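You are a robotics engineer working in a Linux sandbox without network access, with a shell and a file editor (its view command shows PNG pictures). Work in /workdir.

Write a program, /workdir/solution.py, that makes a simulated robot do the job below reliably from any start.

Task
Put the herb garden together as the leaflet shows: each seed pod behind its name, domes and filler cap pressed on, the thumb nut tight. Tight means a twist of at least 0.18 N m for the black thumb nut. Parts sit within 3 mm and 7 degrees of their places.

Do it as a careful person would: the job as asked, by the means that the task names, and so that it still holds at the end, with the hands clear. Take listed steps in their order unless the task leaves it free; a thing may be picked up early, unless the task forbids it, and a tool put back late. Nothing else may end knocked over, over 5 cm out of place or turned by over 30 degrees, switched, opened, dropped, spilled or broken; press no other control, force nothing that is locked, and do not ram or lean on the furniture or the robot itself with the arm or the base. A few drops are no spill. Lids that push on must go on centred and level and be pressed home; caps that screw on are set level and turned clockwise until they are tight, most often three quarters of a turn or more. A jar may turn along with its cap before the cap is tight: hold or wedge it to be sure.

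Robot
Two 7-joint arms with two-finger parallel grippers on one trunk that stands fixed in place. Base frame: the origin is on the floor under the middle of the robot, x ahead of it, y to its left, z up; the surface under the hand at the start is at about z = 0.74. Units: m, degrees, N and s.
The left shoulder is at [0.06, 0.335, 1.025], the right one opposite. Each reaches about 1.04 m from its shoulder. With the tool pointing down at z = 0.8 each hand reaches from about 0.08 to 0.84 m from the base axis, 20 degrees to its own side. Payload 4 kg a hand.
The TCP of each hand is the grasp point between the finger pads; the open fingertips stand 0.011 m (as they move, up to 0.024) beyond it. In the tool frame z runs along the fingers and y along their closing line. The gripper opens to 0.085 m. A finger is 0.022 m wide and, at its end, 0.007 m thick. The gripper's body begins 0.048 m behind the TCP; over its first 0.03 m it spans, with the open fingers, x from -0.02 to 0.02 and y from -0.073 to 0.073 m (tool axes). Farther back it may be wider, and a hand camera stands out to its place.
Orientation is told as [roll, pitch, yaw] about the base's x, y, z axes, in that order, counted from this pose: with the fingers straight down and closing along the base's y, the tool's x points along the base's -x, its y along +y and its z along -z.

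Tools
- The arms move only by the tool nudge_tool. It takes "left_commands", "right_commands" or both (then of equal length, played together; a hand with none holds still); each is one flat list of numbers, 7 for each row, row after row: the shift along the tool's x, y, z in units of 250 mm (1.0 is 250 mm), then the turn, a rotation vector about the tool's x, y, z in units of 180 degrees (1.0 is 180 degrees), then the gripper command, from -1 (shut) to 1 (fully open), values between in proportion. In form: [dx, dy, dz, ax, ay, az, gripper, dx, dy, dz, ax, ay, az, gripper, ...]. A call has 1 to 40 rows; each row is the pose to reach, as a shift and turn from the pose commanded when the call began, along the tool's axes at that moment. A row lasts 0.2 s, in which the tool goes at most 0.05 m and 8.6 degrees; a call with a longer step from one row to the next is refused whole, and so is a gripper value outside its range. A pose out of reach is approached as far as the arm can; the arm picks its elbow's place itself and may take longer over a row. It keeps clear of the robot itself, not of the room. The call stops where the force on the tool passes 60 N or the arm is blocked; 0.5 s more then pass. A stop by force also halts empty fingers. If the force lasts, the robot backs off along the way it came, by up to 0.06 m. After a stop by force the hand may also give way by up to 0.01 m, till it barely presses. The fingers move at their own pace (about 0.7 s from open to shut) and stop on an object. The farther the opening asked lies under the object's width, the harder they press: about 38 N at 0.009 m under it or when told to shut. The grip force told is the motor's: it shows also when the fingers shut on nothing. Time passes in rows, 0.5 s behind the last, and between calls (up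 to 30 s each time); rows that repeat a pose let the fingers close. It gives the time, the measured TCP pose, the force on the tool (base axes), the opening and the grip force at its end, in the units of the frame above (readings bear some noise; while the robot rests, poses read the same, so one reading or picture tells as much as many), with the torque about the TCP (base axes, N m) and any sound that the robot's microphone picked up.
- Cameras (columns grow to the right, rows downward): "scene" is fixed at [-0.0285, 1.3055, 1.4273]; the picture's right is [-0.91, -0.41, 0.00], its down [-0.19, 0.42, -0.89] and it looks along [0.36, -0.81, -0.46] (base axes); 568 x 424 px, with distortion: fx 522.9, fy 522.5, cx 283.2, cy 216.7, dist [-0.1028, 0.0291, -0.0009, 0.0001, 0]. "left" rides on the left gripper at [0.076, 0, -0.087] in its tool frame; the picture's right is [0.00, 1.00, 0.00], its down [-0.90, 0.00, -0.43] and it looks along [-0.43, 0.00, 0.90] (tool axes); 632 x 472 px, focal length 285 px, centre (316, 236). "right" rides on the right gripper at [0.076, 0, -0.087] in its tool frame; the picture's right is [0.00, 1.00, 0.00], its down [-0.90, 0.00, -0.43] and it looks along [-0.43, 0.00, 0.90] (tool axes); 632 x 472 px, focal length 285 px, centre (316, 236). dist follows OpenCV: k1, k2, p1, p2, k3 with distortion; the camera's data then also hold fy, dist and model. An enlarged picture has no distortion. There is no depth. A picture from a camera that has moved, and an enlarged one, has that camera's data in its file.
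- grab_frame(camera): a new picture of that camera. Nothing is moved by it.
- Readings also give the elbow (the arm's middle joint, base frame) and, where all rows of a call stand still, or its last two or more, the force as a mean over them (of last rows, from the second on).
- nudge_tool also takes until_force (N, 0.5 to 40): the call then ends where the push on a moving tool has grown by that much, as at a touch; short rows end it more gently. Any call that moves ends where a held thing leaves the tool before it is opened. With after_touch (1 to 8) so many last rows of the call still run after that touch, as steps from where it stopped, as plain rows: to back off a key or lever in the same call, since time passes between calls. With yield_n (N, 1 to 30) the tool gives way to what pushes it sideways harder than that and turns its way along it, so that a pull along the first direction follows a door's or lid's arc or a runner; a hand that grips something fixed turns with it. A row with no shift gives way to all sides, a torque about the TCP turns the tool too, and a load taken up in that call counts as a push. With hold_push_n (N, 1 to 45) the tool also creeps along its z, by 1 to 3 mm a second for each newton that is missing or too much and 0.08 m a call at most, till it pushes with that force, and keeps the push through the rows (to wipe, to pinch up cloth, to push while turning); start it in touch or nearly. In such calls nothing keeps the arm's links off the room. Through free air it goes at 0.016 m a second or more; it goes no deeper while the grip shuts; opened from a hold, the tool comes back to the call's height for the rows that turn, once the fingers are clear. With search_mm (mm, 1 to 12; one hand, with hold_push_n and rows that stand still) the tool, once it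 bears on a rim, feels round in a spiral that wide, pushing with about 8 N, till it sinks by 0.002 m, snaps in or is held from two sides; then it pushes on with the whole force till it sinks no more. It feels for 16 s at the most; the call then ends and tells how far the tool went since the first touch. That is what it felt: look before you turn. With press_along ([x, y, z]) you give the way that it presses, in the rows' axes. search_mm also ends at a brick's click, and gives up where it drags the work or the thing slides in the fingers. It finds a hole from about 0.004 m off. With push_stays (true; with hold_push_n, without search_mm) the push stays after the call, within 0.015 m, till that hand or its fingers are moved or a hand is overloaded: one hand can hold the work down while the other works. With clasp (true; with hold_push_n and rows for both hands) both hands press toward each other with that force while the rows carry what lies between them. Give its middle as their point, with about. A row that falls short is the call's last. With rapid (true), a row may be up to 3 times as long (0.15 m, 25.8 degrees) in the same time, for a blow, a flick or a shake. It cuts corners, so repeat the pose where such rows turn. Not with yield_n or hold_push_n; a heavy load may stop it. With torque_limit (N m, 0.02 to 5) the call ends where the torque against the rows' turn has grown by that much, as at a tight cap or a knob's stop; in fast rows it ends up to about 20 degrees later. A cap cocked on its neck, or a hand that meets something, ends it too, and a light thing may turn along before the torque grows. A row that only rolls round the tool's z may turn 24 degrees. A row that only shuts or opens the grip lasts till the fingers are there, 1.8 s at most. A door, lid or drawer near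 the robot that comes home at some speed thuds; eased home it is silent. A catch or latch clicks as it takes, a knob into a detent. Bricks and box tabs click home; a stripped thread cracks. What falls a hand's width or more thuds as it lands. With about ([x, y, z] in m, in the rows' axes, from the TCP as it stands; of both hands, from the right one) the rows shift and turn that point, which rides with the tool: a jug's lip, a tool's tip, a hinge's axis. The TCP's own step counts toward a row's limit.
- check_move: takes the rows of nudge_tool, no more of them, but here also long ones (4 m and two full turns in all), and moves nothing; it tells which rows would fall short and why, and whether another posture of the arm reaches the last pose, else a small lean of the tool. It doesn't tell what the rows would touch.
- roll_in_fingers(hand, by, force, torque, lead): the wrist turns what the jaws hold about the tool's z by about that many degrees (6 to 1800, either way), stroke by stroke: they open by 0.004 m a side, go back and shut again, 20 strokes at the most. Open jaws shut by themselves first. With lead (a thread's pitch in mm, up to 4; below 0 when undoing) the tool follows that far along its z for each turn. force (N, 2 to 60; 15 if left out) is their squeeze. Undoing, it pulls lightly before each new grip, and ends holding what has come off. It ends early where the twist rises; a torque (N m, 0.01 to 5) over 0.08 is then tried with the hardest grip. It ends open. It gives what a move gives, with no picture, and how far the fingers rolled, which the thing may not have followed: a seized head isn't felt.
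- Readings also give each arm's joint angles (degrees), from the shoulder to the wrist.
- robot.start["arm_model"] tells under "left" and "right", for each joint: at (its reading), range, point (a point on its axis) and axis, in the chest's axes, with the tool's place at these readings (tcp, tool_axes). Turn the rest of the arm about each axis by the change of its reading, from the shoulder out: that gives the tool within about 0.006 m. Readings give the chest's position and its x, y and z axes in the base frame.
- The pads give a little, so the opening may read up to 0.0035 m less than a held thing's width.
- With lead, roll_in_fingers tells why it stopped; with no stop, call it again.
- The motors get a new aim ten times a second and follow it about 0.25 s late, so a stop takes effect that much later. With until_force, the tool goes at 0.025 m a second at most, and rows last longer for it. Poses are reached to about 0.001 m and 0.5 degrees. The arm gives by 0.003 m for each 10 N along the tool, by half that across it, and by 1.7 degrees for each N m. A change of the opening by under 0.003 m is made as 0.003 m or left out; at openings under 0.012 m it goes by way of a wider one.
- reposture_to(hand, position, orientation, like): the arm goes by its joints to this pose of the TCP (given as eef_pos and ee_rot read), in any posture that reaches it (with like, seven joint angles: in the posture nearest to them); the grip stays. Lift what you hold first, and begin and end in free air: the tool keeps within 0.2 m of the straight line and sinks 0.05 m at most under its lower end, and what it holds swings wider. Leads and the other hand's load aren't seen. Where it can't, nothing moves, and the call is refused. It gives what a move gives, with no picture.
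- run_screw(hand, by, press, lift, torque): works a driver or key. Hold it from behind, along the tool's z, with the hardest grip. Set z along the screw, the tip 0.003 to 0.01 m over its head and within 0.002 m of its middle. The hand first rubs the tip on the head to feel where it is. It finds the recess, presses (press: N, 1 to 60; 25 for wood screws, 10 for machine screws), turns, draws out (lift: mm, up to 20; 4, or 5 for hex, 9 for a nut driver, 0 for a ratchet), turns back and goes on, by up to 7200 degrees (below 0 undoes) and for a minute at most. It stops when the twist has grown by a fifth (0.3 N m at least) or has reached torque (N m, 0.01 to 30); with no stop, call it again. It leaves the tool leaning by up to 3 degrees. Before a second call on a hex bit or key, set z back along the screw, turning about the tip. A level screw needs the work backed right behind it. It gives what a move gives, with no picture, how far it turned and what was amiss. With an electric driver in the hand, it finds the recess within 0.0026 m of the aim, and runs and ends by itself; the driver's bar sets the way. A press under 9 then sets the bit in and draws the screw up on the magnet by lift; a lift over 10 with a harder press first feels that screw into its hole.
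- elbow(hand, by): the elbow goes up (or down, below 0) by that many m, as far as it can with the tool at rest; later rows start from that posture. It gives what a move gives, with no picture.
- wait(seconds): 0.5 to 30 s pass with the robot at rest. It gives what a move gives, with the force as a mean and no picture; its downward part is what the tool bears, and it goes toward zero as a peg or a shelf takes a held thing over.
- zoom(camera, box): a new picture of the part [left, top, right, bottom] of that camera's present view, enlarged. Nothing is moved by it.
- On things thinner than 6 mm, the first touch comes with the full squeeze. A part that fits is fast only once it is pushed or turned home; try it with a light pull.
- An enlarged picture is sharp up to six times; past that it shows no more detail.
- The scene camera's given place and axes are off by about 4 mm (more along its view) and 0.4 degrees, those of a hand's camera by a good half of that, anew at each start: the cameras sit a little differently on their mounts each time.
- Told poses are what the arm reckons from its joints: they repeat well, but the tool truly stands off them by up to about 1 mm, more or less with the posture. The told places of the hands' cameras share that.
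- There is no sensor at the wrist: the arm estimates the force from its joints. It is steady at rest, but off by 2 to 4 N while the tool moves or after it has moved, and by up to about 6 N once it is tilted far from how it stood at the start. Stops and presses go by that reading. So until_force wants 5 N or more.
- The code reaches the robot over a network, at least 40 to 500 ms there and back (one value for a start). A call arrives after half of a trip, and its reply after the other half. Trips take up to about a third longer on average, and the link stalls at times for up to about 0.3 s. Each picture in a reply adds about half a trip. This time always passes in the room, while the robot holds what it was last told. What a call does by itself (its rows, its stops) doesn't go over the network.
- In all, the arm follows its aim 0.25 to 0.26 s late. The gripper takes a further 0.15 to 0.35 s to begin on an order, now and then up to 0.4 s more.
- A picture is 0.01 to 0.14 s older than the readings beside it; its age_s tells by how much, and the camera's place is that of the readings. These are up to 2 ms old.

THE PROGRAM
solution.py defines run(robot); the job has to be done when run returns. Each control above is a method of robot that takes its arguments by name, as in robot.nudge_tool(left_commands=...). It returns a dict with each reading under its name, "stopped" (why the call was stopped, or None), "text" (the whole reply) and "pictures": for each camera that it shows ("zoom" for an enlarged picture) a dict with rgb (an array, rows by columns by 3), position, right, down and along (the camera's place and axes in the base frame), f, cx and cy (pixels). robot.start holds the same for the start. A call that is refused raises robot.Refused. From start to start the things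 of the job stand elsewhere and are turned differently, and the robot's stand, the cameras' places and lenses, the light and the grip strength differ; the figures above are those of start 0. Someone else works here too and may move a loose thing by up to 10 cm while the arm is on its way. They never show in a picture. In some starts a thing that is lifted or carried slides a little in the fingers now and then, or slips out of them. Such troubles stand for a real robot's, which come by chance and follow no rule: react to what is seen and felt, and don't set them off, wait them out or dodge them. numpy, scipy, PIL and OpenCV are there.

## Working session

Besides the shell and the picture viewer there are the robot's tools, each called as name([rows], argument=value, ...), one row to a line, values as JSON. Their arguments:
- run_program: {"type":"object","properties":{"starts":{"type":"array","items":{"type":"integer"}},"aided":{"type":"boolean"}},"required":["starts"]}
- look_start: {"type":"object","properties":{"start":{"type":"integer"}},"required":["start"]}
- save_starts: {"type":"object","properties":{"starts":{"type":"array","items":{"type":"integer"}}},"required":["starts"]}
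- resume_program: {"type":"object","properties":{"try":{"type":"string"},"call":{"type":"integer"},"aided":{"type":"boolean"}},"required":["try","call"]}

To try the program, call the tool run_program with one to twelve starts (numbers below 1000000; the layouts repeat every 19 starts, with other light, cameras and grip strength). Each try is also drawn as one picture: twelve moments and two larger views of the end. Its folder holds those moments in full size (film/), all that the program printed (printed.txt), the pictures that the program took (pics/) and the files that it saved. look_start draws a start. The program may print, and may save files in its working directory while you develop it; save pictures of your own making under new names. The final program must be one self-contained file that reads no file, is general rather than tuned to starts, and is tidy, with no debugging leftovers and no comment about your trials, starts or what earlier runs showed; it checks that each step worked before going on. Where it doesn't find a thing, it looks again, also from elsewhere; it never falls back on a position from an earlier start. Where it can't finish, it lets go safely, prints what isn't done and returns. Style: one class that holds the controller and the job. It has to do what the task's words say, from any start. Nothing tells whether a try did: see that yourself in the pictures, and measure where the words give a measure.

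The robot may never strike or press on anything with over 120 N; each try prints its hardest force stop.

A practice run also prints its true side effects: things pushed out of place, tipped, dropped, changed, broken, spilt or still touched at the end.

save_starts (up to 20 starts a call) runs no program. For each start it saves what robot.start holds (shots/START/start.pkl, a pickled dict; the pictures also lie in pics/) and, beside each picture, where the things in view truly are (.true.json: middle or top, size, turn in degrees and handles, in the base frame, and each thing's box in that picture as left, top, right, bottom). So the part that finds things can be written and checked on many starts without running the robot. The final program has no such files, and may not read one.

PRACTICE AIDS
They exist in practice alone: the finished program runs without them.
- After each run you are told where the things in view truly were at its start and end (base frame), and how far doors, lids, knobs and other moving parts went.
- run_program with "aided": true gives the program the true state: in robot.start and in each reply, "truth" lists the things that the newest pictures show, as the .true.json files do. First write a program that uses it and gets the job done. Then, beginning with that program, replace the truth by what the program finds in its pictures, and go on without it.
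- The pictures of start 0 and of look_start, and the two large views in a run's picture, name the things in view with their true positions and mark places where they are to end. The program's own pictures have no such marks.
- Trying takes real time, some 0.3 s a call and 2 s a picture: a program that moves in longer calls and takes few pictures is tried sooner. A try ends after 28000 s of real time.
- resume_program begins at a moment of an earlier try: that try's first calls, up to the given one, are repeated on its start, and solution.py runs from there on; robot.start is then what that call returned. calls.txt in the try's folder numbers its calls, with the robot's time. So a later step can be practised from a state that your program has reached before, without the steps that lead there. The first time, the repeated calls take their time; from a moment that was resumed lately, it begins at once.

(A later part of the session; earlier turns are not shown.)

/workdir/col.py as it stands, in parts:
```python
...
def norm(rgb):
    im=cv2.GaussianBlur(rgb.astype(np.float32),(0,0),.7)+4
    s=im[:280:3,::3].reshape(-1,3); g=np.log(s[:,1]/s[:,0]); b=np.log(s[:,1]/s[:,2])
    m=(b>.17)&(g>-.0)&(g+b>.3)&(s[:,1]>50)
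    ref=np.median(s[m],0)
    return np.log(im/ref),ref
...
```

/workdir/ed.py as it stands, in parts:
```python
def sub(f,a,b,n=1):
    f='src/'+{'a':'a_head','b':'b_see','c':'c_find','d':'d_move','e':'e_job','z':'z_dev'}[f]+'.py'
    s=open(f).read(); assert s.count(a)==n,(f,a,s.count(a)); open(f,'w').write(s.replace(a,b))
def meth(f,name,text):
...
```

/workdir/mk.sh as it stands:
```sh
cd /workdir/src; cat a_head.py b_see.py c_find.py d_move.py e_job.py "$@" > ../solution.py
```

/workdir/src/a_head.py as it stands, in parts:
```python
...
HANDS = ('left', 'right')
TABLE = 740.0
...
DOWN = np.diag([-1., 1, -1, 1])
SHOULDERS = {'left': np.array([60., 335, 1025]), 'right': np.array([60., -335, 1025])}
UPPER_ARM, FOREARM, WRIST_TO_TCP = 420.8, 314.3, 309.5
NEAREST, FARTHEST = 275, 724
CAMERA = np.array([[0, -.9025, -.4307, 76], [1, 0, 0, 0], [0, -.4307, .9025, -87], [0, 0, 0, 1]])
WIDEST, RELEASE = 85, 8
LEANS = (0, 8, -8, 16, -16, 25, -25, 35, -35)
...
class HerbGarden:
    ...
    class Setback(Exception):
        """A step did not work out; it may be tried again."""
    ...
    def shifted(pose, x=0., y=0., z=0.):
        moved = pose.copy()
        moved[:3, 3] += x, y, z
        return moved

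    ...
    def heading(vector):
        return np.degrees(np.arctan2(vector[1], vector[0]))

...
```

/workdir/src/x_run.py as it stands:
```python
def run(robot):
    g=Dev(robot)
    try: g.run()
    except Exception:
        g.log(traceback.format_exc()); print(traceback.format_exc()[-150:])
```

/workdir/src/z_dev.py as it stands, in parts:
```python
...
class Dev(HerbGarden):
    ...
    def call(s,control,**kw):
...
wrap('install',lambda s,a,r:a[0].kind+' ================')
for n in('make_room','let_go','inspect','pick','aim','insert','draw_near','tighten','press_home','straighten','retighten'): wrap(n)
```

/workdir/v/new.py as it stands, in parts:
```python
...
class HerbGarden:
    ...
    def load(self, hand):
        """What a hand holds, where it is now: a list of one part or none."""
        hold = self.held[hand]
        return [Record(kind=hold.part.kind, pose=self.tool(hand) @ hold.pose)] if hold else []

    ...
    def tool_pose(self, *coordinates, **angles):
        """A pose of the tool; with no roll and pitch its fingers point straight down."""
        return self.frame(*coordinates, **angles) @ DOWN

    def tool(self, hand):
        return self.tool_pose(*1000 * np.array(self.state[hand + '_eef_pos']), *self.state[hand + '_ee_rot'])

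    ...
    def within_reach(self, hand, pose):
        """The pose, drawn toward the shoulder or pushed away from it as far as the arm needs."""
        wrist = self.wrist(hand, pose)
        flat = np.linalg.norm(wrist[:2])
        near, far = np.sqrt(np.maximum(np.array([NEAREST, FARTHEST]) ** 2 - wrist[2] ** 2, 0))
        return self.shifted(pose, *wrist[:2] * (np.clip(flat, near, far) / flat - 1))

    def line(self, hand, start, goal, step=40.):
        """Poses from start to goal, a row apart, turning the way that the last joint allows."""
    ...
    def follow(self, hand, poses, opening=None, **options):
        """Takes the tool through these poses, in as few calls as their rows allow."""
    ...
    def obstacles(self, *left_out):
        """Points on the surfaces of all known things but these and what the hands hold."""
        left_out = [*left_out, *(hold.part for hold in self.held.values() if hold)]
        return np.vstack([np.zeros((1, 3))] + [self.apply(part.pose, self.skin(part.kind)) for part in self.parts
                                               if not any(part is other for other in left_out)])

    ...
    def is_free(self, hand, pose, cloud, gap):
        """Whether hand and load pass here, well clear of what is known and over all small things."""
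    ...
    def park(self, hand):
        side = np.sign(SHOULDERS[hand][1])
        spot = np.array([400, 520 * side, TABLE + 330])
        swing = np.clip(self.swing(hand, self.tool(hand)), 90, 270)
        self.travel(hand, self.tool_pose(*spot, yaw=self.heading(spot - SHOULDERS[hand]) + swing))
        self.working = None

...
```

```bash
cd /workdir; cat rp.py ed.py ev.sh t55.py dry.py; ls runs | tail -30
```

```text
import sys,glob,json,cv2,numpy as np,importlib.util
def load(f='solution.py'):
    sp=importlib.util.spec_from_file_location('sol',f); m=importlib.util.module_from_spec(sp); sp.loader.exec_module(m); return m
class R: start={}
def views(m,g,folder,a=2,b=12):
    out=[]
    for f in sorted(f for f in glob.glob(folder+'/pics/*.png') if 'scene' not in f)[a:b]:
        j=json.load(open(f[:-4]+'.json')); hand='left' if 'left' in f else 'right'
        pic=dict(j,rgb=cv2.imread(f)[:,:,::-1]); 
        told=np.eye(4); told[:3]=np.column_stack([j['right'],j['down'],j['along'],1000*np.array(j['position'])])
        tool=told@np.linalg.inv(m.CAMERA); g.tool=lambda h,t=tool:t; g.gap=lambda h:85
        v=g.make_view(hand,pic); v.rgb=pic['rgb']; v.f=f; out.append(v)
    return out
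def paint(m,v):
    im=np.zeros(v.classes.shape+(3,),np.uint8); im[v.classes&m.SEEN>0]=(90,0,90)
    for c,col in((m.MAT,(0,110,0)),(m.BLACK,(40,40,40)),(m.BROWN,(20,60,110)),(m.WOOD,(80,160,200)),(m.PALE,(255,255,255)),(m.CLEAR,(255,220,150)),(m.BLUE,(255,0,0)),(m.PURPLE,(255,0,200)),(m.RED,(0,0,255)),(m.ORANGE,(0,128,255)),(m.YELLOW,(0,255,255)),(m.GREEN,(0,255,0))):
        im[v.classes&c>0]=col
    return im
def sub(f,a,b,n=1):
    f='src/'+{'a':'a_head','b':'b_see','c':'c_find','d':'d_move','e':'e_job','z':'z_dev'}[f]+'.py'
    s=open(f).read(); assert s.count(a)==n,(f,a,s.count(a)); open(f,'w').write(s.replace(a,b))
def meth(f,name,text):
    import re
    f='src/'+{'a':'a_head','b':'b_see','c':'c_find','d':'d_move','e':'e_job','z':'z_dev'}[f]+'.py'
    s=open(f).read(); i=s.index(f'    def {name}(')
    m=re.compile(r'\n(?=    def |    @|    # ---|\ndef |\Z)').search(s,i)
    j=m.end()
    if s[:i].endswith('    @staticmethod\n'): i-=len('    @staticmethod\n')
    open(f,'w').write(s[:i]+(text.strip('\n')+'\n\n' if text.strip() else '')+s[j:])
# ev.sh run start from to [width]
awk -v a=$3 -v b=$4 '{c=substr($2,2)+0} c>=a&&c<=b' runs/$(printf %03d $1)_start$2/log.txt | grep -v '  \. \|locate_trough (True\|relocate_trough\| view \| aim  \| pick  \| insert  \| inspect  \|let_go  \|None) (\|install RAISED\|insert RAISED\|pick RAISED\|resists' | sed 's/, / /g; s/ ([0-9]*s)$//; s/\.\([0-9]\) / /g; s/-0 /0 /g; s/Setback//; s/ =*$//' | tr -d "'[]{}()" | cut -d' ' -f2- | cut -c1-${5:-130}
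import glob,pickle,numpy as np
np.set_printoptions(suppress=True,linewidth=170)
for h in('left','right'):
    Q=np.array([pickle.load(open(f,'rb'))[h+'_joint angles'] for f in glob.glob('shots/*/start.pkl')]); print('start',h); print(np.percentile(Q,[0,5,50,95,100],axis=0).round(0))
A={'left':[],'right':[]}
for d in sorted(glob.glob('runs/02[015]_start*')+glob.glob('runs/04[08]_start*')):
    odd=[]
    for f in sorted(glob.glob(d+'/v*.pkl')):
        p=pickle.load(open(f,'rb')); h=p['hand']; q=p['state'][h+'_joint angles']; A[h].append(q)
        if q[1]<0 or q[5]<0 or abs(q[0])>120 or abs(q[2])>110 or abs(q[4])>100: odd.append((f[-7:-4],h[0],np.round(q).astype(int).tolist()))
    if odd: print(d[5:],len(odd),odd[0],odd[-1])
for h in A: print(h,len(A[h])); print(np.percentile(A[h],[0,1,10,50,90,99,100],axis=0).round(0))
from tp import *
import sys,traceback
class Fake:
    class Refused(Exception): pass
def dry(s):
    g=G(s%19); g.robot=Fake(); g.mount,g.parts,g.mat=pickle.load(open(f'v/survey{s}.pkl','rb')); g.state=dict(g.state); [setattr(p,"upset",False) for p in g.parts]; g.relocate=lambda p,v:setattr(p,"upset",False)
    st=dict(t=0,calls=0,width=None); out=[]
    def call(control,**kw):
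        h='left' if 'left_commands' in kw else 'right'; rows=np.reshape(kw[h+'_commands'],(-1,7))
        d=np.diff(np.vstack([np.zeros(7),rows]),axis=0); assert len(rows)<=40 and np.linalg.norm(d[:,:3],axis=1).max()<=.2 and abs(rows[:,6]).max()<=1
        r=rows[-1]; M=np.eye(4); M[:3,3]=r[:3]*250; M[:3,:3]=Rotation.from_rotvec(r[3:6]*np.pi).as_matrix(); T=g.tool(h)@M
        g.state[h+'_eef_pos']=T[:3,3]/1000; g.state[h+'_ee_rot']=Rotation.from_matrix((T@DOWN)[:3,:3]).as_euler('xyz',degrees=True)
        gap=(r[6]+1)/2*85; g.state[h+'_finger_gap']=max(gap,st['width'] or 0)/1000; g.state[h+'_grip_force']=20; g.state[h+'_wrist_torque']=[0,0,.5*(gap<25)]; g.snaps+=kw.get('hold_push_n')==45
        g.state[h+'_joint angles']=[0]*6+[(g.swing(h,T)-180)*(-1 if h=='left' else 1)]
        st['t']+=len(rows)*.2+.7; st['calls']+=1
        return dict(stopped=None)
    g.call=call; g.look=lambda *a:None; g.locate=g.locate_top=g.locate_trough=g.is_seated=lambda *a,**k:True; g.straighten=lambda h,n:out.append(str(pp(h,h.place,g.obstacles(h)).lean)); g.complete=g.locate_held=lambda *a:None
    g.survey=lambda:None; g.read_labels=lambda v:list(HERBS)
    pp=g.plan_pick
    def plan_pick(part,place,*a):
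        r=pp(part,place,*a); st['width']=GRIPS[part.kind].width
        out.append(f"{part.kind[:4]}:{r.hand[0]}{r.lean or ''}{'' if place.base else '~'}({r.cost:.0f})" if r else part.kind+':none'); return r
    g.plan_pick=plan_pick
    def rec(): raise SystemExit
    g.recover=rec
    t=time.time(); p0=g.part('trough').pose
    try: g.run()
    except SystemExit: pass
    print(s,f"{time.time()-t:.0f}s sim{st['t']:.0f} calls{st['calls']} drag{(g.part('trough').pose-p0)[:2,3]}",*out,flush=True)
for s in sys.argv[1:]: dry(int(s))
040_start64
040_start95
040_start99
041_start102
041_start95
041_start99
042_start105
042_start106
042_start107
042_start108
042_start109
042_start110
042_start111
042_start112
042_start113
042_start114
042_start115
042_start116
048_start1014
048_start1021
048_start1026
048_start1028
048_start1030
048_start1035
048_start1036
048_start1063
048_start1088
048_start109
049_start1014
050_start1021
```

```bash
cd /workdir; sh ev.sh 48 1021 195 300 170; echo; awk '{c=substr($2,2)+0} c>=225&&c<=270' runs/048_start1021/log.txt | grep '  \. ' | cut -c1-190
```

```text
c195 heights 0 0.2 after search
c200 is_seated dome True 0.95 1.11 0.31 
c200 install dome
c200 plan dome right 135 0 70 6 
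c202 locate dome True 0.91 1 0.77 454 -465 740 0 0 0.0 
c204 locate dome True 0.93 1 0.84 454 -466 740 0 0 0.0 
c208 locate_held 0 0 27 -179 0 -45.0 
c211 heights 0 0.8
c216 is_seated dome True 0.99 1.38 0.53 
c216 install dome
c216 plan dome right 135 0 70 6 
c218 locate dome True 0.96 1 0.72 577 -543 740 0 0 0.0 
c220 locate dome True 0.97 1 0.78 577 -543 740 0 0 0.0 
c223 aim RAISED the dome slipped out of the fingers
c242 recover  dome 451 -379 776 180 0 -180.0 
c247 relocate dome 2 451 -379 776 180 0 -180.0 
c247 plan dome left 270 -127 70 4 1 367 260 767.1
c250 locate dome True 0.98 1 0.94 452 -378 776 180 0 -180.0 
c252 locate dome True 1 1 0.94 451 -377 776 180 0 -180.0 
c256 aim RAISED the left arm fell short of its goal
c258 locate_held 11 0 6 -53 0 89.9 
c261 heights 0 0.7
c282 recover  dome 365 261 767 90 0 -23.7 
c286 relocate dome 1 364 261 767 109 90 0.0 
c286 plan dome left 180 45 70 9 0 360 240 740.0
c288 locate dome True 1 0.76 0.87 365 261 767 110 90 0.0 
c290 locate dome True 0.95 0 0.93 365 260 767 110 90 0.0 
c293 aim RAISED the left arm fell short of its goal
c294 aim RAISED the left arm fell short of its goal
c295 aim RAISED the left arm fell short of its goal
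c296 aim RAISED the left arm fell short of its goal
c296 let_go RAISED the left arm fell short of its goal
c296 recover RAISED the left arm fell short of its goal
c297 aim RAISED the left arm fell short of its goal
c298 aim RAISED the left arm fell short of its goal
c300 locate_held -10 0 25 179 -45 0.3 

365 c225   . r 2  [557.7, -346.0, 912.6] [0.2, 0.2, 156.9] F [0.4, -0.8, 1.7] Tz -0.01 g 60.0 0.0 q7 -38.3  
367 c226   . r 9  [399.0, -130.0, 1099.8] [0.1, 0.0, -148.7] F [0.1, -1.8, 2.1] Tz 0.05 g 84.7 0.0 q7 -13.6  
369 c228   . r 5  [590.7, -130.3, 1099.5] [0.1, 19.6, -158.8] F [0.9, 0.2, 1.4] Tz -0.01 g 84.7 0.1 q7 -17.5  
372 c230   . r 8  [589.7, -449.2, 1098.8] [-0.5, 20.4, 167.6] F [-0.3, -1.6, 1.9] Tz 0.14 g 84.7 0.0 q7 -12.1  
374 c232   . r 5  [419.2, -499.5, 1101.4] [0.1, 0.2, 155.2] F [0.6, 0.9, 2.5] Tz -0.01 g 84.7 0.1 q7 -7.7  
376 c234   . r 2  [400.2, -520.4, 1069.1] [0.2, -0.5, 151.4] F [0.6, 0.0, 0.3] Tz -0.02 g 84.7 0.0 q7 -7.3  
379 c235   . l 10  [399.3, 129.3, 1099.9] [0.2, -0.1, 148.9] F [0.7, 1.2, 1.0] Tz 0.05 g 85.3 0.0 q7 -15.2  
381 c237   . l 5  [590.2, 130.3, 1100.5] [-0.4, 19.9, 158.6] F [-0.2, 0.0, -0.5] Tz 0.02 g 85.3 0.1 q7 -18.7  
383 c239   . l 8  [589.6, 450.7, 1098.8] [0.2, 20.2, -167.6] F [0.4, -0.6, -0.9] Tz 0.02 g 85.3 0.1 q7 -14.1  
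385 c241   . l 5  [419.9, 499.2, 1099.8] [0.0, 0.0, -155.4] F [0.1, -0.7, -0.1] Tz 0.12 g 85.3 0.0 q7 -9.6  
388 c243   . l 2  [399.8, 520.2, 1070.7] [0.0, -0.2, -151.4] F [-1.0, -0.8, 0.2] Tz 0.09 g 85.3 0.0 q7 -8.8  
391 c244   . r 7  [423.4, -377.8, 846.2] [-0.1, 0.3, 173.1] F [0.0, 0.8, 1.7] Tz -0.02 g 84.7 0.1 q7 -23.7  
395 c246   . r 12  [454.9, -348.0, 885.9] [0.0, 0.2, 83.9] F [-0.3, 0.4, 0.5] Tz 0.03 g 84.7 0.1 q7 -100.1  
406 c248   . r 7  [399.0, -520.6, 1070.3] [0.0, -0.3, 61.4] F [0.6, -0.1, 0.9] Tz 0.07 g 84.7 0.0 q7 -88.9  
412 c249   . l 23  [455.2, -366.6, 849.6] [-0.5, 53.2, 89.7] F [-2.2, -1.2, -0.6] Tz 0.29 g 70.5 0.1 q7 -70.5  
415 c251   . l 4  [450.9, -365.9, 802.0] [0.4, 52.8, 90.4] F [-0.1, 0.1, -1.3] Tz -0.13 g 70.5 0.0 q7 -62.7  
417 c253   . l 8 {'until_force': 6} [452.3, -365.7, 771.1] [-0.3, 53.1, 89.9] F [-0.9, -1.0, 0.0] Tz -0.16 g 70.5 0.0 q7 -55.3  
419 c254   . l 1  [452.3, -365.6, 771.0] [-0.3, 53.1, 89.9] F [-0.9, -1.1, 0.2] Tz -0.17 g 54.8 17.3 q7 -55.3  
424 c255   . l 29  [384.8, 32.1, 921.4] [-0.1, -8.2, -161.4] F [0.7, -1.2, 0.5] Tz 0.04 g 54.8 16.3 q7 -175.7  
426 c256   . l 6  [396.8, 67.1, 927.8] [3.5, -13.9, -153.8] F [-0.3, -0.2, -0.2] Tz 0.16 g 54.8 15.8 q7 -175.2  
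428 c257   . l 7  [352.1, 218.4, 871.8] [0.0, -36.9, -110.0] F [-1.5, -0.6, -0.9] Tz 0.0 g 54.8 16.3 q7 -172.9  
430 c259   . l 7  [365.7, 255.0, 815.2] [-0.4, -36.5, -110.0] F [-0.7, -1.5, 0.9] Tz -0.03 g 54.8 16.1 q7 -166.7  
431 c260   . l 1  [365.8, 254.6, 807.2] [-0.1, -36.9, -110.1] F [-0.4, 0.1, 0.6] Tz -0.02 g 54.8 16.1 q7 -166.0  
433 c261   . l 7 {'until_force': 6} [366.5, 255.5, 780.4] [-0.1, -36.9, -110.2] F [-0.8, -0.7, 0.7] Tz 0.02 g 54.8 16.7 q7 -164.4 stopped in row 7 (left hand): the force on the tool changed 
435 c262   . l 1  [366.5, 255.5, 780.4] [-0.1, -36.9, -110.2] F [-0.6, -0.8, 0.0] Tz 0.03 g 62.3 0.1 q7 -164.4  
436 c263   . l 1  [366.5, 255.5, 780.4] [-0.1, -36.9, -110.2] F [-0.6, -0.8, 0.1] Tz 0.03 g 70.5 0.0 q7 -164.4  
437 c264   . l 3  [366.2, 255.2, 850.9] [-0.1, -36.8, -110.2] F [-1.4, -0.9, -1.0] Tz -0.06 g 70.5 0.0 q7 -169.1  
440 c265   . l 9  [400.9, 520.9, 1067.8] [-0.3, -0.3, -95.9] F [-0.1, -0.7, -0.1] Tz 0.02 g 70.5 0.0 q7 -175.4  
445 c266   . r 20  [399.4, -128.9, 1099.7] [0.2, 0.1, -148.7] F [-1.6, 0.6, 1.1] Tz 0.09 g 84.7 0.1 q7 -8.3  
448 c268   . r 5  [590.5, -131.5, 1100.4] [-0.1, 19.8, -158.9] F [0.5, -0.2, 1.5] Tz -0.01 g 84.7 0.1 q7 -10.0  
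450 c270   . r 8  [588.8, -450.2, 1099.3] [-0.4, 20.3, 167.5] F [-0.1, -1.1, 2.4] Tz 0.09 g 84.7 0.0 q7 -5.1  
```

```bash
cd /workdir; python - <<'E'
import pickle,glob,numpy as np
np.set_printoptions(suppress=True,linewidth=170,precision=3)
s=pickle.load(open('shots/1014/start.pkl','rb'))
print(s['arm_model'])
print(s['chest position'],s['chest axes'])
for f in sorted(glob.glob('runs/048_start1021/v*.pkl'))[50:90]:
    p=pickle.load(open(f,'rb')); h=p['hand']; print(f[-7:-4],h,p['tag'],p['state'][h+'_joint angles'],p['state'][h+'_eef_pos'],p['state'][h+'_ee_rot'],p['state'][h+'_elbow'])
E
```

```text
{'left': {'at': [13.4, 22.26, -25.1, 82.91, 9.48, 76.92, 140.98], 'range': [[-175.0, 175.0], [-126.0, 126.0], [-175.0, 175.0], [2.0, 145.0], [-175.0, 175.0], [-117.0, 117.0], [-175.0, 175.0]], 'point': [[0.06, 0.33, -0.1284], [0.0612, 0.3352, 0.0], [0.1402, 0.323, 0.1947], [0.214, 0.2994, 0.3904], [0.368, 0.1666, 0.3443], [0.448, 0.1015, 0.3204], [0.4479, 0.1014, 0.1529]], 'axis': [[0.0, 0.0, -1.0], [0.2318, 0.9728, 0.0], [0.3685, -0.0878, 0.9255], [0.5918, 0.7899, -0.1607], [0.7569, -0.6131, -0.2262], [0.6294, 0.7771, -0.0002], [0.0, -0.0003, -1.0]], 'slides': [False, False, False, False, False, False, False], 'tcp': [0.4479, 0.1013, 0.0109], 'tool_axes': [[-1.0, -0.0002, 0.0], [-0.0002, 1.0, -0.0003], [0.0, -0.0003, -1.0]]}, 'right': {'at': [115.14, -36.43, 76.24, 93.03, 35.44, 95.61, 141.81], 'range': [[-175.0, 175.0], [-126.0, 126.0], [-175.0, 175.0], [2.0, 145.0], [-175.0, 175.0], [-117.0, 117.0], [-175.0, 175.0]], 'point': [[0.06, -0.33, -0.1284], [0.0649, -0.3277, 0.0], [0.1237, -0.4381, 0.1693], [0.1733, -0.5473, 0.3422], [0.3331, -0.4156, 0.3664], [0.416, -0.3505, 0.3769], [0.416, -0.3503, 0.2094]], 'axis': [[0.0, 0.0, 1.0], [-0.9053, -0.4249, 0.0], [-0.2523, 0.5376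, -0.8046], [-0.5473, 0.6064, 0.5768], [-0.7835, -0.6135, -0.0985], [-0.6165, 0.7874, -0.0003], [-0.0008, -0.0002, 1.0]], 'slides': [False, False, False, False, False, False, False], 'tcp': [0.4162, -0.3503, 0.0674], 'tool_axes': [[-1.0, 0.0023, -0.0008], [0.0023, 1.0, 0.0002], [0.0008, 0.0002, -1.0]]}}
[0.0, -0.0001, 1.0249] [[1.0, -0.0002, 0.0], [0.0002, 1.0, 0.0], [0.0, 0.0, 1.0]]
050 right aim [-2.2, 49.3, -37.3, 64.3, 16.0, 85.4, -48.5] [0.5485, -0.1548, 0.9253] [0.1, -16.1, 161.6] [0.3761, -0.3491, 1.3021]
051 right inspect [-1.1, 55.8, -35.1, 55.1, 17.8, 87.5, -44.3] [0.5937, -0.1668, 0.8962] [-0.3, -15.8, 162.1] [0.406, -0.3431, 1.2639]
052 right pick [-62.6, 20.2, -34.2, 133.5, 17.7, 39.1, -15.9] [0.2464, -0.4631, 0.8477] [0.0, -8.0, 149.6] [0.119, -0.459, 1.4209]
053 right pick [-56.2, 28.2, -28.1, 136.3, 27.4, 29.5, -25.1] [0.2479, -0.4636, 0.8013] [0.2, -8.1, 150.1] [0.1641, -0.496, 1.397]
054 right aim [0.9, 32.7, -52.5, 110.8, 26.3, 58.6, -39.5] [0.3272, -0.1149, 0.8871] [0.0, -7.9, -153.4] [0.2832, -0.335, 1.3821]
055 right inspect [4.3, 36.2, -48.7, 102.2, 26.7, 62.0, -36.8] [0.371, -0.0914, 0.8896] [-0.3, -7.2, -153.5] [0.3051, -0.3191, 1.367]
056 right pick [-46.3, 31.2, -33.1, 114.7, 19.6, 48.1, -28.2] [0.3757, -0.4532, 0.8456] [-0.1, -8.0, 150.1] [0.204, -0.49, 1.3859]
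057 right pick [-43.9, 36.4, -30.2, 117.1, 24.3, 41.0, -32.1] [0.3754, -0.4535, 0.8018] [0.0, -7.9, 150.2] [0.234, -0.506, 1.365]
058 right aim [-1.7, 33.4, -47.9, 102.4, 22.7, 63.0, -42.9] [0.383, -0.1244, 0.9047] [0.0, -7.9, -168.4] [0.2869, -0.344, 1.379]
059 right inspect [3.0, 40.0, -42.5, 92.0, 24.2, 67.6, -37.6] [0.4352, -0.1129, 0.8899] [0.6, -9.3, -166.1] [0.3269, -0.323, 1.3497]
060 right pick [-35.6, 32.4, -24.0, 107.8, 19.0, 44.0, -44.0] [0.454, -0.4658, 0.8455] [0.6, -0.1, 134.9] [0.238, -0.465, 1.3811]
061 right pick [-34.9, 37.3, -22.4, 110.3, 22.3, 36.4, -46.5] [0.456, -0.4662, 0.801] [-0.4, 0.1, 135.0] [0.264, -0.48, 1.3611]
062 right aim [-1.5, 34.0, -38.8, 96.1, 24.2, 58.5, -48.7] [0.4773, -0.1459, 0.905] [-0.2, 0.1, 176.6] [0.292, -0.3429, 1.376]
063 right inspect [1.0, 39.6, -34.7, 87.7, 25.3, 60.3, -45.6] [0.5289, -0.1454, 0.8897] [0.3, 0.6, 176.5] [0.3251, -0.3321, 1.351]
064 right pick [-34.5, 47.0, -22.8, 77.3, 19.4, 59.4, -36.6] [0.5788, -0.5425, 0.8459] [0.1, 0.1, 135.0] [0.3091, -0.508, 1.313]
065 right pick [-34.6, 50.7, -22.5, 79.7, 21.7, 53.8, -38.4] [0.5773, -0.5431, 0.7999] [0.1, 0.1, 135.0] [0.3238, -0.5189, 1.2929]
066 right recover [-8.2, 17.7, -53.5, 82.9, 14.3, 86.4, -13.6] [0.399, -0.13, 1.0998] [0.1, 0.0, -148.7] [0.1812, -0.3549, 1.427]
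067 right recover [-7.9, 27.7, -48.2, 72.9, 26.2, 69.3, -17.5] [0.5907, -0.1303, 1.0995] [0.1, 19.6, -158.8] [0.2482, -0.3642, 1.3999]
068 right recover [-39.0, 21.2, -38.4, 78.9, 16.7, 64.2, -12.1] [0.5897, -0.4492, 1.0988] [-0.5, 20.4, 167.6] [0.1712, -0.4292, 1.4191]
069 right recover [-51.8, 14.3, -35.0, 82.5, 8.3, 85.6, -7.7] [0.4192, -0.4995, 1.1014] [0.1, 0.2, 155.2] [0.1169, -0.4131, 1.433]
070 left recover [-10.2, 18.9, -57.0, 82.7, 15.6, 86.9, -15.2] [0.3993, 0.1293, 1.0999] [0.2, -0.1, 148.9] [0.1879, 0.361, 1.425]
071 left recover [-9.1, 28.1, -50.7, 73.0, 28.1, 69.6, -18.7] [0.5902, 0.1303, 1.1005] [-0.4, 19.9, 158.6] [0.25, 0.3682, 1.3981]
072 left recover [-41.5, 22.3, -43.0, 78.6, 19.7, 65.2, -14.1] [0.5896, 0.4507, 1.0988] [0.2, 20.2, -167.6] [0.172, 0.4391, 1.4161]
073 left recover [-55.9, 15.6, -41.2, 82.4, 10.2, 85.8, -9.6] [0.4199, 0.4992, 1.0998] [0.0, 0.0, -155.4] [0.1149, 0.4239, 1.4309]
074 right pick [-32.3, 29.1, -33.4, 117.5, 24.5, 39.8, -23.7] [0.4234, -0.3778, 0.8462] [-0.1, 0.3, 173.1] [0.2273, -0.4431, 1.3942]
075 right pick [-11.2, 24.0, -11.5, 109.7, 6.7, 46.9, -100.1] [0.4549, -0.348, 0.8859] [0.0, 0.2, 83.9] [0.2263, -0.3681, 1.4101]
076 left pick [44.3, 59.5, -8.7, 72.0, 102.7, -26.9, -70.5] [0.4552, -0.3666, 0.8496] [-0.5, 53.2, 89.7] [0.323, 0.0809, 1.2389]
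077 left pick [43.1, 64.2, -11.6, 72.0, 98.0, -24.7, -62.7] [0.4509, -0.3659, 0.802] [0.4, 52.8, 90.4] [0.3401, 0.0761, 1.209]
078 left aim [39.1, 59.1, 84.0, 122.6, 118.8, -106.0, -172.9] [0.3521, 0.2184, 0.8718] [0.0, -36.9, -110.0] [0.3488, 0.1088, 1.2359]
079 right recover [1.9, 14.4, -37.9, 83.2, 9.0, 85.3, -8.3] [0.3994, -0.1289, 1.0997] [0.2, 0.1, -148.7] [0.1611, -0.3331, 1.433]
080 right recover [0.8, 23.6, -30.9, 73.5, 15.2, 66.5, -10.0] [0.5905, -0.1315, 1.1004] [-0.1, 19.8, -158.9] [0.225, -0.334, 1.412]
081 right recover [-26.9, 18.3, -19.4, 79.3, 7.5, 63.2, -5.1] [0.5888, -0.4502, 1.0993] [-0.4, 20.3, 167.5] [0.173, -0.394, 1.4251]
082 right recover [-35.5, 12.3, -13.2, 82.9, 3.0, 85.2, -2.4] [0.4204, -0.5001, 1.1002] [0.2, 0.0, 155.2] [0.1291, -0.3859, 1.436]
083 left recover [83.8, 41.2, 106.2, 85.6, 139.4, -103.8, -133.3] [0.4007, 0.1304, 1.1001] [-0.1, 0.1, 149.0] [0.104, 0.0521, 1.338]
084 left recover [63.8, 45.3, 96.8, 76.0, 120.0, -89.6, -139.8] [0.5901, 0.1294, 1.1] [0.0, 19.9, 158.9] [0.2049, 0.0631, 1.316]
085 left recover [33.6, 42.9, 97.9, 80.6, 122.4, -87.9, -137.6] [0.5903, 0.4507, 1.0998] [0.5, 19.9, -167.9] [0.3089, 0.1791, 1.329]
086 left recover [29.4, 38.5, 103.5, 85.7, 141.4, -101.1, -136.3] [0.4195, 0.4983, 1.1006] [-0.2, 0.7, -155.2] [0.2991, 0.211, 1.35]
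087 left pick [71.2, 51.0, 98.5, 132.3, 126.0, -70.3, -109.1] [0.3346, 0.2694, 0.8638] [-0.2, -0.7, 166.6] [0.1791, 0.0209, 1.2852]
088 left pick [65.0, 28.8, 81.0, 123.8, 144.8, -56.8, -40.5] [0.3731, 0.2915, 0.9052] [-0.2, 0.4, 76.4] [0.158, 0.146, 1.3901]
089 left pick [100.9, 71.2, 83.2, 122.6, 147.3, -51.8, -72.9] [0.356, 0.2372, 0.8463] [-0.3, -45.3, 70.4] [-0.0052, -0.0652, 1.154]
```

```bash
cd /workdir; cat src/x_peek.py; cat > src/x_repo.py <<'E'
def run(robot):
    g=Dev(robot)
    def show(tag,h): print(tag,h,g.state['t'],g.state[h+'_eef_pos'],g.state[h+'_ee_rot'],g.state[h+'_joint angles'],g.state[h+'_elbow'])
    for h in HANDS:
        q=g.state[h+'_joint angles']; show('start',h)
        if q[1]>0 and q[5]>0: continue
        side=np.sign(SHOULDERS[h][1])
        here=g.tool(h)
        for spot,lean in (((400,520*side,TABLE+330),0),((450,335*side,TABLE+400),0),((550,335*side,TABLE+400),30),((600,335*side,TABLE+400),60)):
            for swing in (180,g.swing(h,here)):
                pose=g.tool_pose(*spot,0,lean,g.heading(np.array(spot)-SHOULDERS[h])+swing)
                try:
                    r=g.call('reposture_to',hand=h,position=(pose[:3,3]/1000).tolist(),orientation=Rotation.from_matrix((pose@DOWN)[:3,:3]).as_euler('xyz',degrees=True).tolist(),like=[0,25,-25,85,10,70,float((swing-180)*-side)])
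                    print(r['text'][:300]); show('after',h); break
                except g.Setback as e: print(spot,lean,round(swing),e)
            else: continue
            break
E
sh mk.sh z_dev.py x_repo.py; head -3 runs/048_start1014/calls.txt; sed -n 262,268p runs/048_start1021/calls.txt
```

```text
def run(robot):
    g=Dev(robot); st=robot.start
    print(st['text'][:400].split('left_eef')[0])
    for h in HANDS: print(h,st[h+'_joint angles'],st[h+'_elbow'],st[h+'_eef_pos'],st[h+'_ee_rot'])
    h=min(HANDS,key=lambda h:abs(st[h+'_eef_pos'][1]))
    for by in(.1,.3):
        r=robot.elbow(hand=h,by=by); print(r['text'].split('left_eef')[0][:300],r[h+'_joint angles'],r[h+'_elbow'],r[h+'_eef_pos'],r[h+'_ee_rot'])
1 0.1 s grab_frame
2 0.2 s grab_frame
3 4.1 s nudge_tool
262 434.7 s nudge_tool
263 435.9 s nudge_tool
264 437.2 s nudge_tool
265 440.4 s nudge_tool
266 445.0 s nudge_tool
267 445.1 s grab_frame
268 447.5 s nudge_tool
```

run_program(starts=[1014])

```text
start 1014: the program ran to its end; ended at 8 s after 1 calls; force stops 0; side effects: none; picture: runs/051_start1014/film.png
truly, at the start (base frame, m): herb trough middle [0.711, -0.078, 0.776], turned 4.0 degrees; grey planter deck middle [0.463, 0.027, 0.755], turned -91.0 degrees; net basket middle [0.456, -0.234, 0.768], turned 153.0 degrees; green basil pod middle [0.557, -0.348, 0.767], turned -123.0 degrees; net basket middle [0.452, -0.489, 0.768], turned -7.0 degrees; purple chive pod middle [0.418, -0.307, 0.767], turned 138.0 degrees; net basket middle [0.586, -0.243, 0.768], turned 112.0 degrees; yellow dill pod middle [0.656, -0.233, 0.767], turned -116.0 degrees; net basket middle [0.757, -0.403, 0.768], turned -104.0 degrees; red thyme pod middle [0.488, -0.347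, 0.767], turned -154.0 degrees; orange dipstick middle [0.609, 0.205, 0.775], turned 157.0 degrees; lamp post middle [0.67, 0.245, 0.836], turned -90.0 degrees; white lamp hood middle [0.516, 0.464, 0.75], turned 16.0 degrees; clear dome middle [0.391, -0.405, 0.758], turned -79.0 degrees; clear dome middle [0.507, -0.415, 0.758], turned -84.0 degrees; clear dome middle [0.597, -0.435, 0.758], turned -77.0 degrees
truly, at the end (base frame, m): herb trough middle [0.711, -0.078, 0.776], turned 4.0 degrees; grey planter deck middle [0.463, 0.027, 0.755], turned -91.0 degrees; net basket middle [0.456, -0.234, 0.768], turned 153.0 degrees; green basil pod middle [0.557, -0.348, 0.767], turned -123.0 degrees; net basket middle [0.452, -0.489, 0.768], turned -7.0 degrees; purple chive pod middle [0.418, -0.307, 0.767], turned 138.0 degrees; net basket middle [0.586, -0.243, 0.768], turned 112.0 degrees; yellow dill pod middle [0.656, -0.233, 0.767], turned -116.0 degrees; net basket middle [0.757, -0.403, 0.768], turned -104.0 degrees; red thyme pod middle [0.488, -0.347, 0.767], turned -154.0 degrees; orange dipstick middle [0.609, 0.205, 0.775], turned 157.0 degrees; lamp post middle [0.67, 0.245, 0.836], turned -90.0 degrees; white lamp hood middle [0.516, 0.464, 0.75], turned 16.0 degrees; clear dome middle [0.391, -0.405, 0.758], turned -79.0 degrees; clear dome middle [0.507, -0.415, 0.758], turned -84.0 degrees; clear dome middle [0.597, -0.435, 0.758], turned -77.0 degrees
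start left 0.0 [0.4481, 0.1012, 1.0357] [0.0, 0.0, 0.0] [13.4, 22.3, -25.1, 82.9, 9.5, 76.9, 141.0] [0.2142, 0.2993, 1.4152]
start right 0.0 [0.416, -0.3503, 1.0921] [0.0, 0.0, -0.1] [115.1, -36.4, 76.2, 93.0, 35.4, 95.6, 141.8] [0.1731, -0.5471, 1.367]
t: 7.8
left_eef_pos: [0.4481, 0.1012, 1.0357]
left_ee_rot: [0.0, 0.0, 0.0]
left_ft_force: [0.6, -0.4, -0.8]
left_wrist_torque: [0.13, 0.26, -0.01]
left_finger_gap: 0.0853
left_grip_force: 0.0
left_joint angles: [13.4, 22.3, -25.1, 82.9, 9.5, 76.9, 141.0]
left_elbow: [0.2142, 0.2993, 1.4152]
right_ee
after right 7.8 [0.4, -0.5198, 1.0699] [0.1, 0.0, 151.3] [-29.2, 11.0, 0.0, 89.7, 0.1, 79.3, 0.6] [0.1281, -0.3741, 1.438]
```

resume_program(try="048_start1021", call=265)

```text
start 1021: the program ran to its end; ended at 456 s after 1 calls; force stops 0; side effects: none; picture: runs/052_start1021/film.png
truly, at the start (base frame, m): herb trough middle [0.569, -0.164, 0.776], turned -18.0 degrees; grey planter deck middle [0.264, -0.057, 0.755], turned -84.0 degrees; net basket middle [0.261, -0.615, 0.768], turned 135.0 degrees; green basil pod middle [0.446, -0.344, 0.767], turned -84.0 degrees; net basket middle [0.573, -0.642, 0.768], turned 96.0 degrees; purple chive pod middle [0.299, -0.396, 0.767], turned -89.0 degrees; net basket middle [0.311, -0.275, 0.768], turned -151.0 degrees; yellow dill pod middle [0.599, -0.363, 0.767], turned -85.0 degrees; net basket middle [0.523, -0.358, 0.768], turned 46.0 degrees; red thyme pod middle [0.247, -0.385, 0.767], turned -84.0 degrees; orange dipstick middle [0.431, 0.001, 0.775], turned 111.0 degrees; lamp post middle [0.52, 0.145, 0.836], turned -90.0 degrees; white lamp hood middle [0.51, 0.324, 0.75], turned -40.0 degrees; clear dome middle [0.247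, -0.462, 0.758], turned -176.0 degrees; clear dome middle [0.374, -0.451, 0.758], turned -100.0 degrees; clear dome middle [0.454, -0.465, 0.758], turned -83.0 degrees
truly, at the end (base frame, m): herb trough middle [0.49, -0.107, 0.776], turned -18.0 degrees; grey planter deck middle [0.483, -0.123, 0.819], turned -18.0 degrees; net basket middle [0.371, -0.094, 0.798], turned -137.0 degrees; green basil pod middle [0.371, -0.093, 0.813], turned -42.0 degrees; net basket middle [0.591, -0.167, 0.798], turned 152.0 degrees; purple chive pod middle [0.433, -0.113, 0.813], turned -64.0 degrees; net basket middle [0.433, -0.114, 0.798], turned -157.0 degrees; yellow dill pod middle [0.53, -0.146, 0.813], turned -58.0 degrees; net basket middle [0.53, -0.146, 0.798], turned 78.0 degrees; red thyme pod middle [0.592, -0.167, 0.813], turned -42.0 degrees; orange dipstick middle [0.431, 0.001, 0.775], turned 111.0 degrees; lamp post middle [0.52, 0.145, 0.836], turned -90.0 degrees; white lamp hood middle [0.51, 0.324, 0.75], turned -40.0 degrees; clear dome middle [0.371, -0.094, 0.837], turned -119.0 degrees; clear dome middle [0.433, -0.114, 0.837], turned -58.0 degrees; clear dome middle [0.53, -0.146, 0.837], turned -42.0 degrees
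start left 440.4 [0.401, 0.5206, 1.0676] [-0.3, -0.3, -95.9] [19.3, 54.6, 118.1, 90.9, 129.4, -112.3, -175.4] [0.3919, 0.229, 1.264]
t: 455.6
left_eef_pos: [0.4005, 0.5195, 1.0697]
left_ee_rot: [-0.1, -0.2, -151.6]
left_ft_force: [-0.1, 0.1, -0.4]
left_wrist_torque: [-0.05, 0.03, 0.13]
left_finger_gap: 0.0705
left_grip_force: 0.0
left_joint angles: [-29.3, 11.2, -0.1, 89.5, 0.1, 79.5, 0.7]
left_elbow: [0.129, 0.375, 1.438]
right_
after left 455.6 [0.4005, 0.5195, 1.0697] [-0.1, -0.2, -151.6] [-29.3, 11.2, -0.1, 89.5, 0.1, 79.5, 0.7] [0.129, 0.375, 1.438]
start right 455.6 [0.3993, -0.5201, 1.0696] [0.0, -0.1, 61.5] [-29.8, 11.0, -0.3, 89.7, -0.1, 79.3, -89.0] [0.1271, -0.375, 1.4379]
```

```bash
cd /workdir; python - <<'E'
from ed import *
sub('a',"""NEAREST, FARTHEST = 275, 724
""","""NEAREST, FARTHEST = 275, 724
EASY_POSTURE = [0, 25, -25, 85, 10, 70, 0]
""")
meth('d','travel','''
    def cross(self, hand, goal, opening):
        """Goes up as far as needed, across and down to the goal; tells whether the tool got there."""
        start, cloud = self.tool(hand), self.obstacles()
        gap = max(self.gap(hand), opening or 0)
        for height in np.arange(min(start[2, 3], goal[2, 3]), TABLE + 480, 15):
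            first, second = (self.shifted(pose, z=max(0, height - pose[2, 3])) for pose in (start, goal))
            across = [self.within_reach(hand, pose) for pose in (first, *self.line(hand, first, second))]
            if all(self.is_free(hand, pose, cloud, gap) for pose in across):
                break
        else:
            raise self.Setback('there is no free way')
        if first[2, 3] > start[2, 3]:
            up = [self.within_reach(hand, pose) for pose in self.line(hand, start, first, 30)]
            if opening is not None and opening > self.opening[hand]:
                self.follow(hand, up)
                across = across[1:]
            else:
                across = up + across
        else:
            across = across[1:]
        if second[2, 3] > goal[2, 3]:
            across += [self.within_reach(hand, pose) for pose in (second, *self.line(hand, second, goal, 25))]
        self.follow(hand, across, opening)
        error = np.linalg.inv(across[-1]) @ self.tool(hand)
        return np.linalg.norm(error[:3, 3]) < 12 and np.trace(error[:3, :3]) > 2.99

    def is_folded(self, hand):
        """Whether the arm has flipped over at the shoulder or the wrist, so that joints soon meet their stops."""
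        joints = np.array(self.state[hand + '_joint angles'])
        return joints[[1, 5]].min() < 0 or abs(joints[[0, 2, 4]]).max() > 110

    def unfold(self, hand):
        """Brings the arm back to its easy posture, high over the table."""
        start = self.tool(hand)
        spot = np.array([400, 450 * np.sign(SHOULDERS[hand][1]), TABLE + 400])
        high = self.shifted(start, z=max(0, spot[2] - start[2, 3]))
        self.follow(hand, [self.within_reach(hand, pose) for pose in self.line(hand, start, high, 30)])
        if self.tool(hand)[2, 3] < TABLE + 280:
            raise self.Setback(f'the {hand} arm cannot rise')
        self.call('reposture_to', hand=hand, position=(spot / 1000).tolist(),
                  orientation=[0, 0, float(self.heading(SHOULDERS[hand] - spot))], like=EASY_POSTURE)

    def travel(self, hand, goal, opening=None):
        """Takes a hand over all things to a pose, with the other hand out of the way."""
        other = HANDS[hand == 'left']
        if self.working == other:
            self.park(other)
        self.working = hand
        if self.is_folded(hand) and np.linalg.norm((goal - self.tool(hand))[:2, 3]) > 100:
            self.unfold(hand)
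        if not self.cross(hand, goal, opening):
            self.unfold(hand)
            if not self.cross(hand, goal, opening):
                raise self.Setback(f'the {hand} arm fell short of its goal')
''')
sub('z',"for n in('make_room',","for n in('unfold','make_room',")
E
sh mk.sh z_dev.py x_run.py; sh ev.sh 48 1036 130 200 170; cat vv.py; cat tp.py
```

```text
c131 locate_held 0 0 66 -179 0 60.0 
c134 heights 0 -0.1
c137 is_seated chive True 1 0.46 0.91 
c137 install chive
c137 plan dill right 210 8 46 3 
c139 locate dill False 0 1 -0.93 780 -207 740 0 0 0.0 
c139 relocate dill 0 763 -151 740 0 0 -0.0 
c139 plan dill right 210 8 46 2 
c141 locate dill False 0.14 1 0.19 763 -151 740 0 0 -0.0 
c141 relocate RAISED the dill is no longer where it was
c160 recover  dill 754 -121 755 73 90 0.0 
c165 relocate dill 1 755 -120 755 73 90 0.0 
c165 make_room RAISED no hand can get at the dill
c184 recover  dill 755 -121 755 74 90 0.0 
c184 make_room RAISED no hand can get at the dill
import sys,pickle,cv2,numpy as np
d=sys.argv[1]; ims=[]
for n in map(int,sys.argv[2:]):
    im=cv2.imdecode(pickle.load(open(f'runs/{d}/v{n:03d}.pkl','rb'))['picture']['jpg'],1)[:,:,::-1].copy()
    cv2.putText(im,str(n),(5,25),0,.9,(0,255,255),2); ims.append(cv2.resize(im,(632,472)))
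while len(ims)%3: ims.append(ims[0]*0)
cv2.imwrite('v/m1.png',np.vstack([np.hstack(ims[i:i+3]) for i in range(0,len(ims),3)]))
import warnings; warnings.simplefilter("ignore")
import pickle,numpy as np,cv2,time,types
from scipy.spatial.transform import Rotation
src=''.join(open('src/'+f).read() for f in('a_head.py','b_see.py','c_find.py','d_move.py','e_job.py'))
exec(src)
def G(s=3): return HerbGarden(types.SimpleNamespace(start=pickle.load(open(f'shots/{s}/start.pkl','rb'))))
def pv(g,f,hand='left',gap=.085):
    p=pickle.load(open(f,'rb'))
    Rc=np.c_[p['right'],p['down'],p['along']]; M=np.array([[0,1,0],[-.9025,0,-.4307],[-.4307,0,.9025]]).T
    R=Rc@M.T; t=np.array(p['position'])-R@[.076,0,-.087]
    g.state=dict(g.state); g.state[hand+'_eef_pos']=t; g.state[hand+'_ee_rot']=Rotation.from_matrix(R@np.diag([-1,1,-1.])).as_euler('xyz',degrees=True); g.state[hand+'_finger_gap']=gap
    v=g.make_view(hand,p); v.rgb=p['rgb']; return v
def draw(g,v,items,sc=1,im=None):
    im=cv2.resize(v.rgb[:,:,::-1],None,fx=sc,fy=sc,interpolation=cv2.INTER_CUBIC) if im is None else im
    for shape,pose in items:
        P,N,C,B=g.outline(g.shapes[shape] if isinstance(shape,str) else shape,pose,v)
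        px=g.project(v,P); ok=g.classes_at(v,px)&SEEN>0
        for (a,b),o in zip((px+.5)*sc-.5,ok):
            if abs(a)<5000 and abs(b)<5000: cv2.circle(im,(int(a*8),int(b*8)),7,(255,0,255) if o else (255,255,0),-1,cv2.LINE_AA,3)
    return im
def cls(v):
    im=np.zeros((*v.classes.shape,3),np.uint8)
    for c,col in((SEEN,(128,0,128)),(MAT,(60,110,60)),(PALE,(230,230,230)),(BLACK,(70,70,70)),(BROWN,(20,60,110)),(WOOD,(100,160,200)),(CLEAR,(255,220,150)),(BLUE,(255,0,0)),(PURPLE,(220,0,160)),(RED,(0,0,255)),(ORANGE,(0,130,255)),(YELLOW,(0,240,255)),(GREEN,(0,255,0))): im[v.classes&c>0]=col
    return im
def tile(ims,n,f='v/m1.png',sc=1):
    ims=[cv2.resize(i,None,fx=sc,fy=sc,interpolation=cv2.INTER_AREA) for i in ims]
    while len(ims)%n: ims.append(ims[0]*0)
    cv2.imwrite(f,np.vstack([np.hstack(ims[i:i+n]) for i in range(0,len(ims),n)]))
def ps(p): return np.r_[p[:3,3],Rotation.from_matrix(p[:3,:3]).as_euler('xyz',degrees=True)].round(2).tolist()
def resid(g,kind,pose,v,reach=2.5):
    shape=g.shapes[kind]; P,N,C,B=g.outline(shape,pose,v); ok=g.classes_at(v,g.project(v,P))&SEEN>0; B=B[ok]
    e=g.edges(shape,pose,v,reach); sc=e.strength*np.exp(-.5*(e.offsets/1.2)**2); k=sc.argmax(1); i=np.arange(len(k)); o=e.offsets[i,k]; good=sc[i,k]>.05
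    n=e.normals@pose[:3,:3]; out=[]
    for b in np.unique(B):
        m=good&(B==b)
        if m.sum()<8: continue
        A=np.c_[n[m,0],n[m,1],n[m,0]**2,n[m,1]**2]; x=np.linalg.solve(A.T@A+.05*np.eye(4),A.T@o[m]); out.append(f'{b}:{x.round(1).tolist()}')
    return ' '.join(out)
def load(run,s,n,g=None,mount=False):
    d=pickle.load(open(f'runs/{run:03d}_start{s}/v{n:03d}.pkl','rb'))
    p=dict(d['picture']); p['rgb']=cv2.imdecode(p.pop('jpg'),1)
    g.state={**g.state,**d['state']}
    if mount: g.mount=d['mount']; g.mat_colour=dict(d['mat'])
    v=g.make_view(d['hand'],p); v.rgb=p['rgb']; v.d=d; return v
HerbGarden.note=lambda s,k,p,sc:sc>.3 and getattr(s,'verbose',0) and print('   ',k,ps(p),round(sc,2))
HerbGarden.log=HerbGarden.spy=lambda *a:None
```

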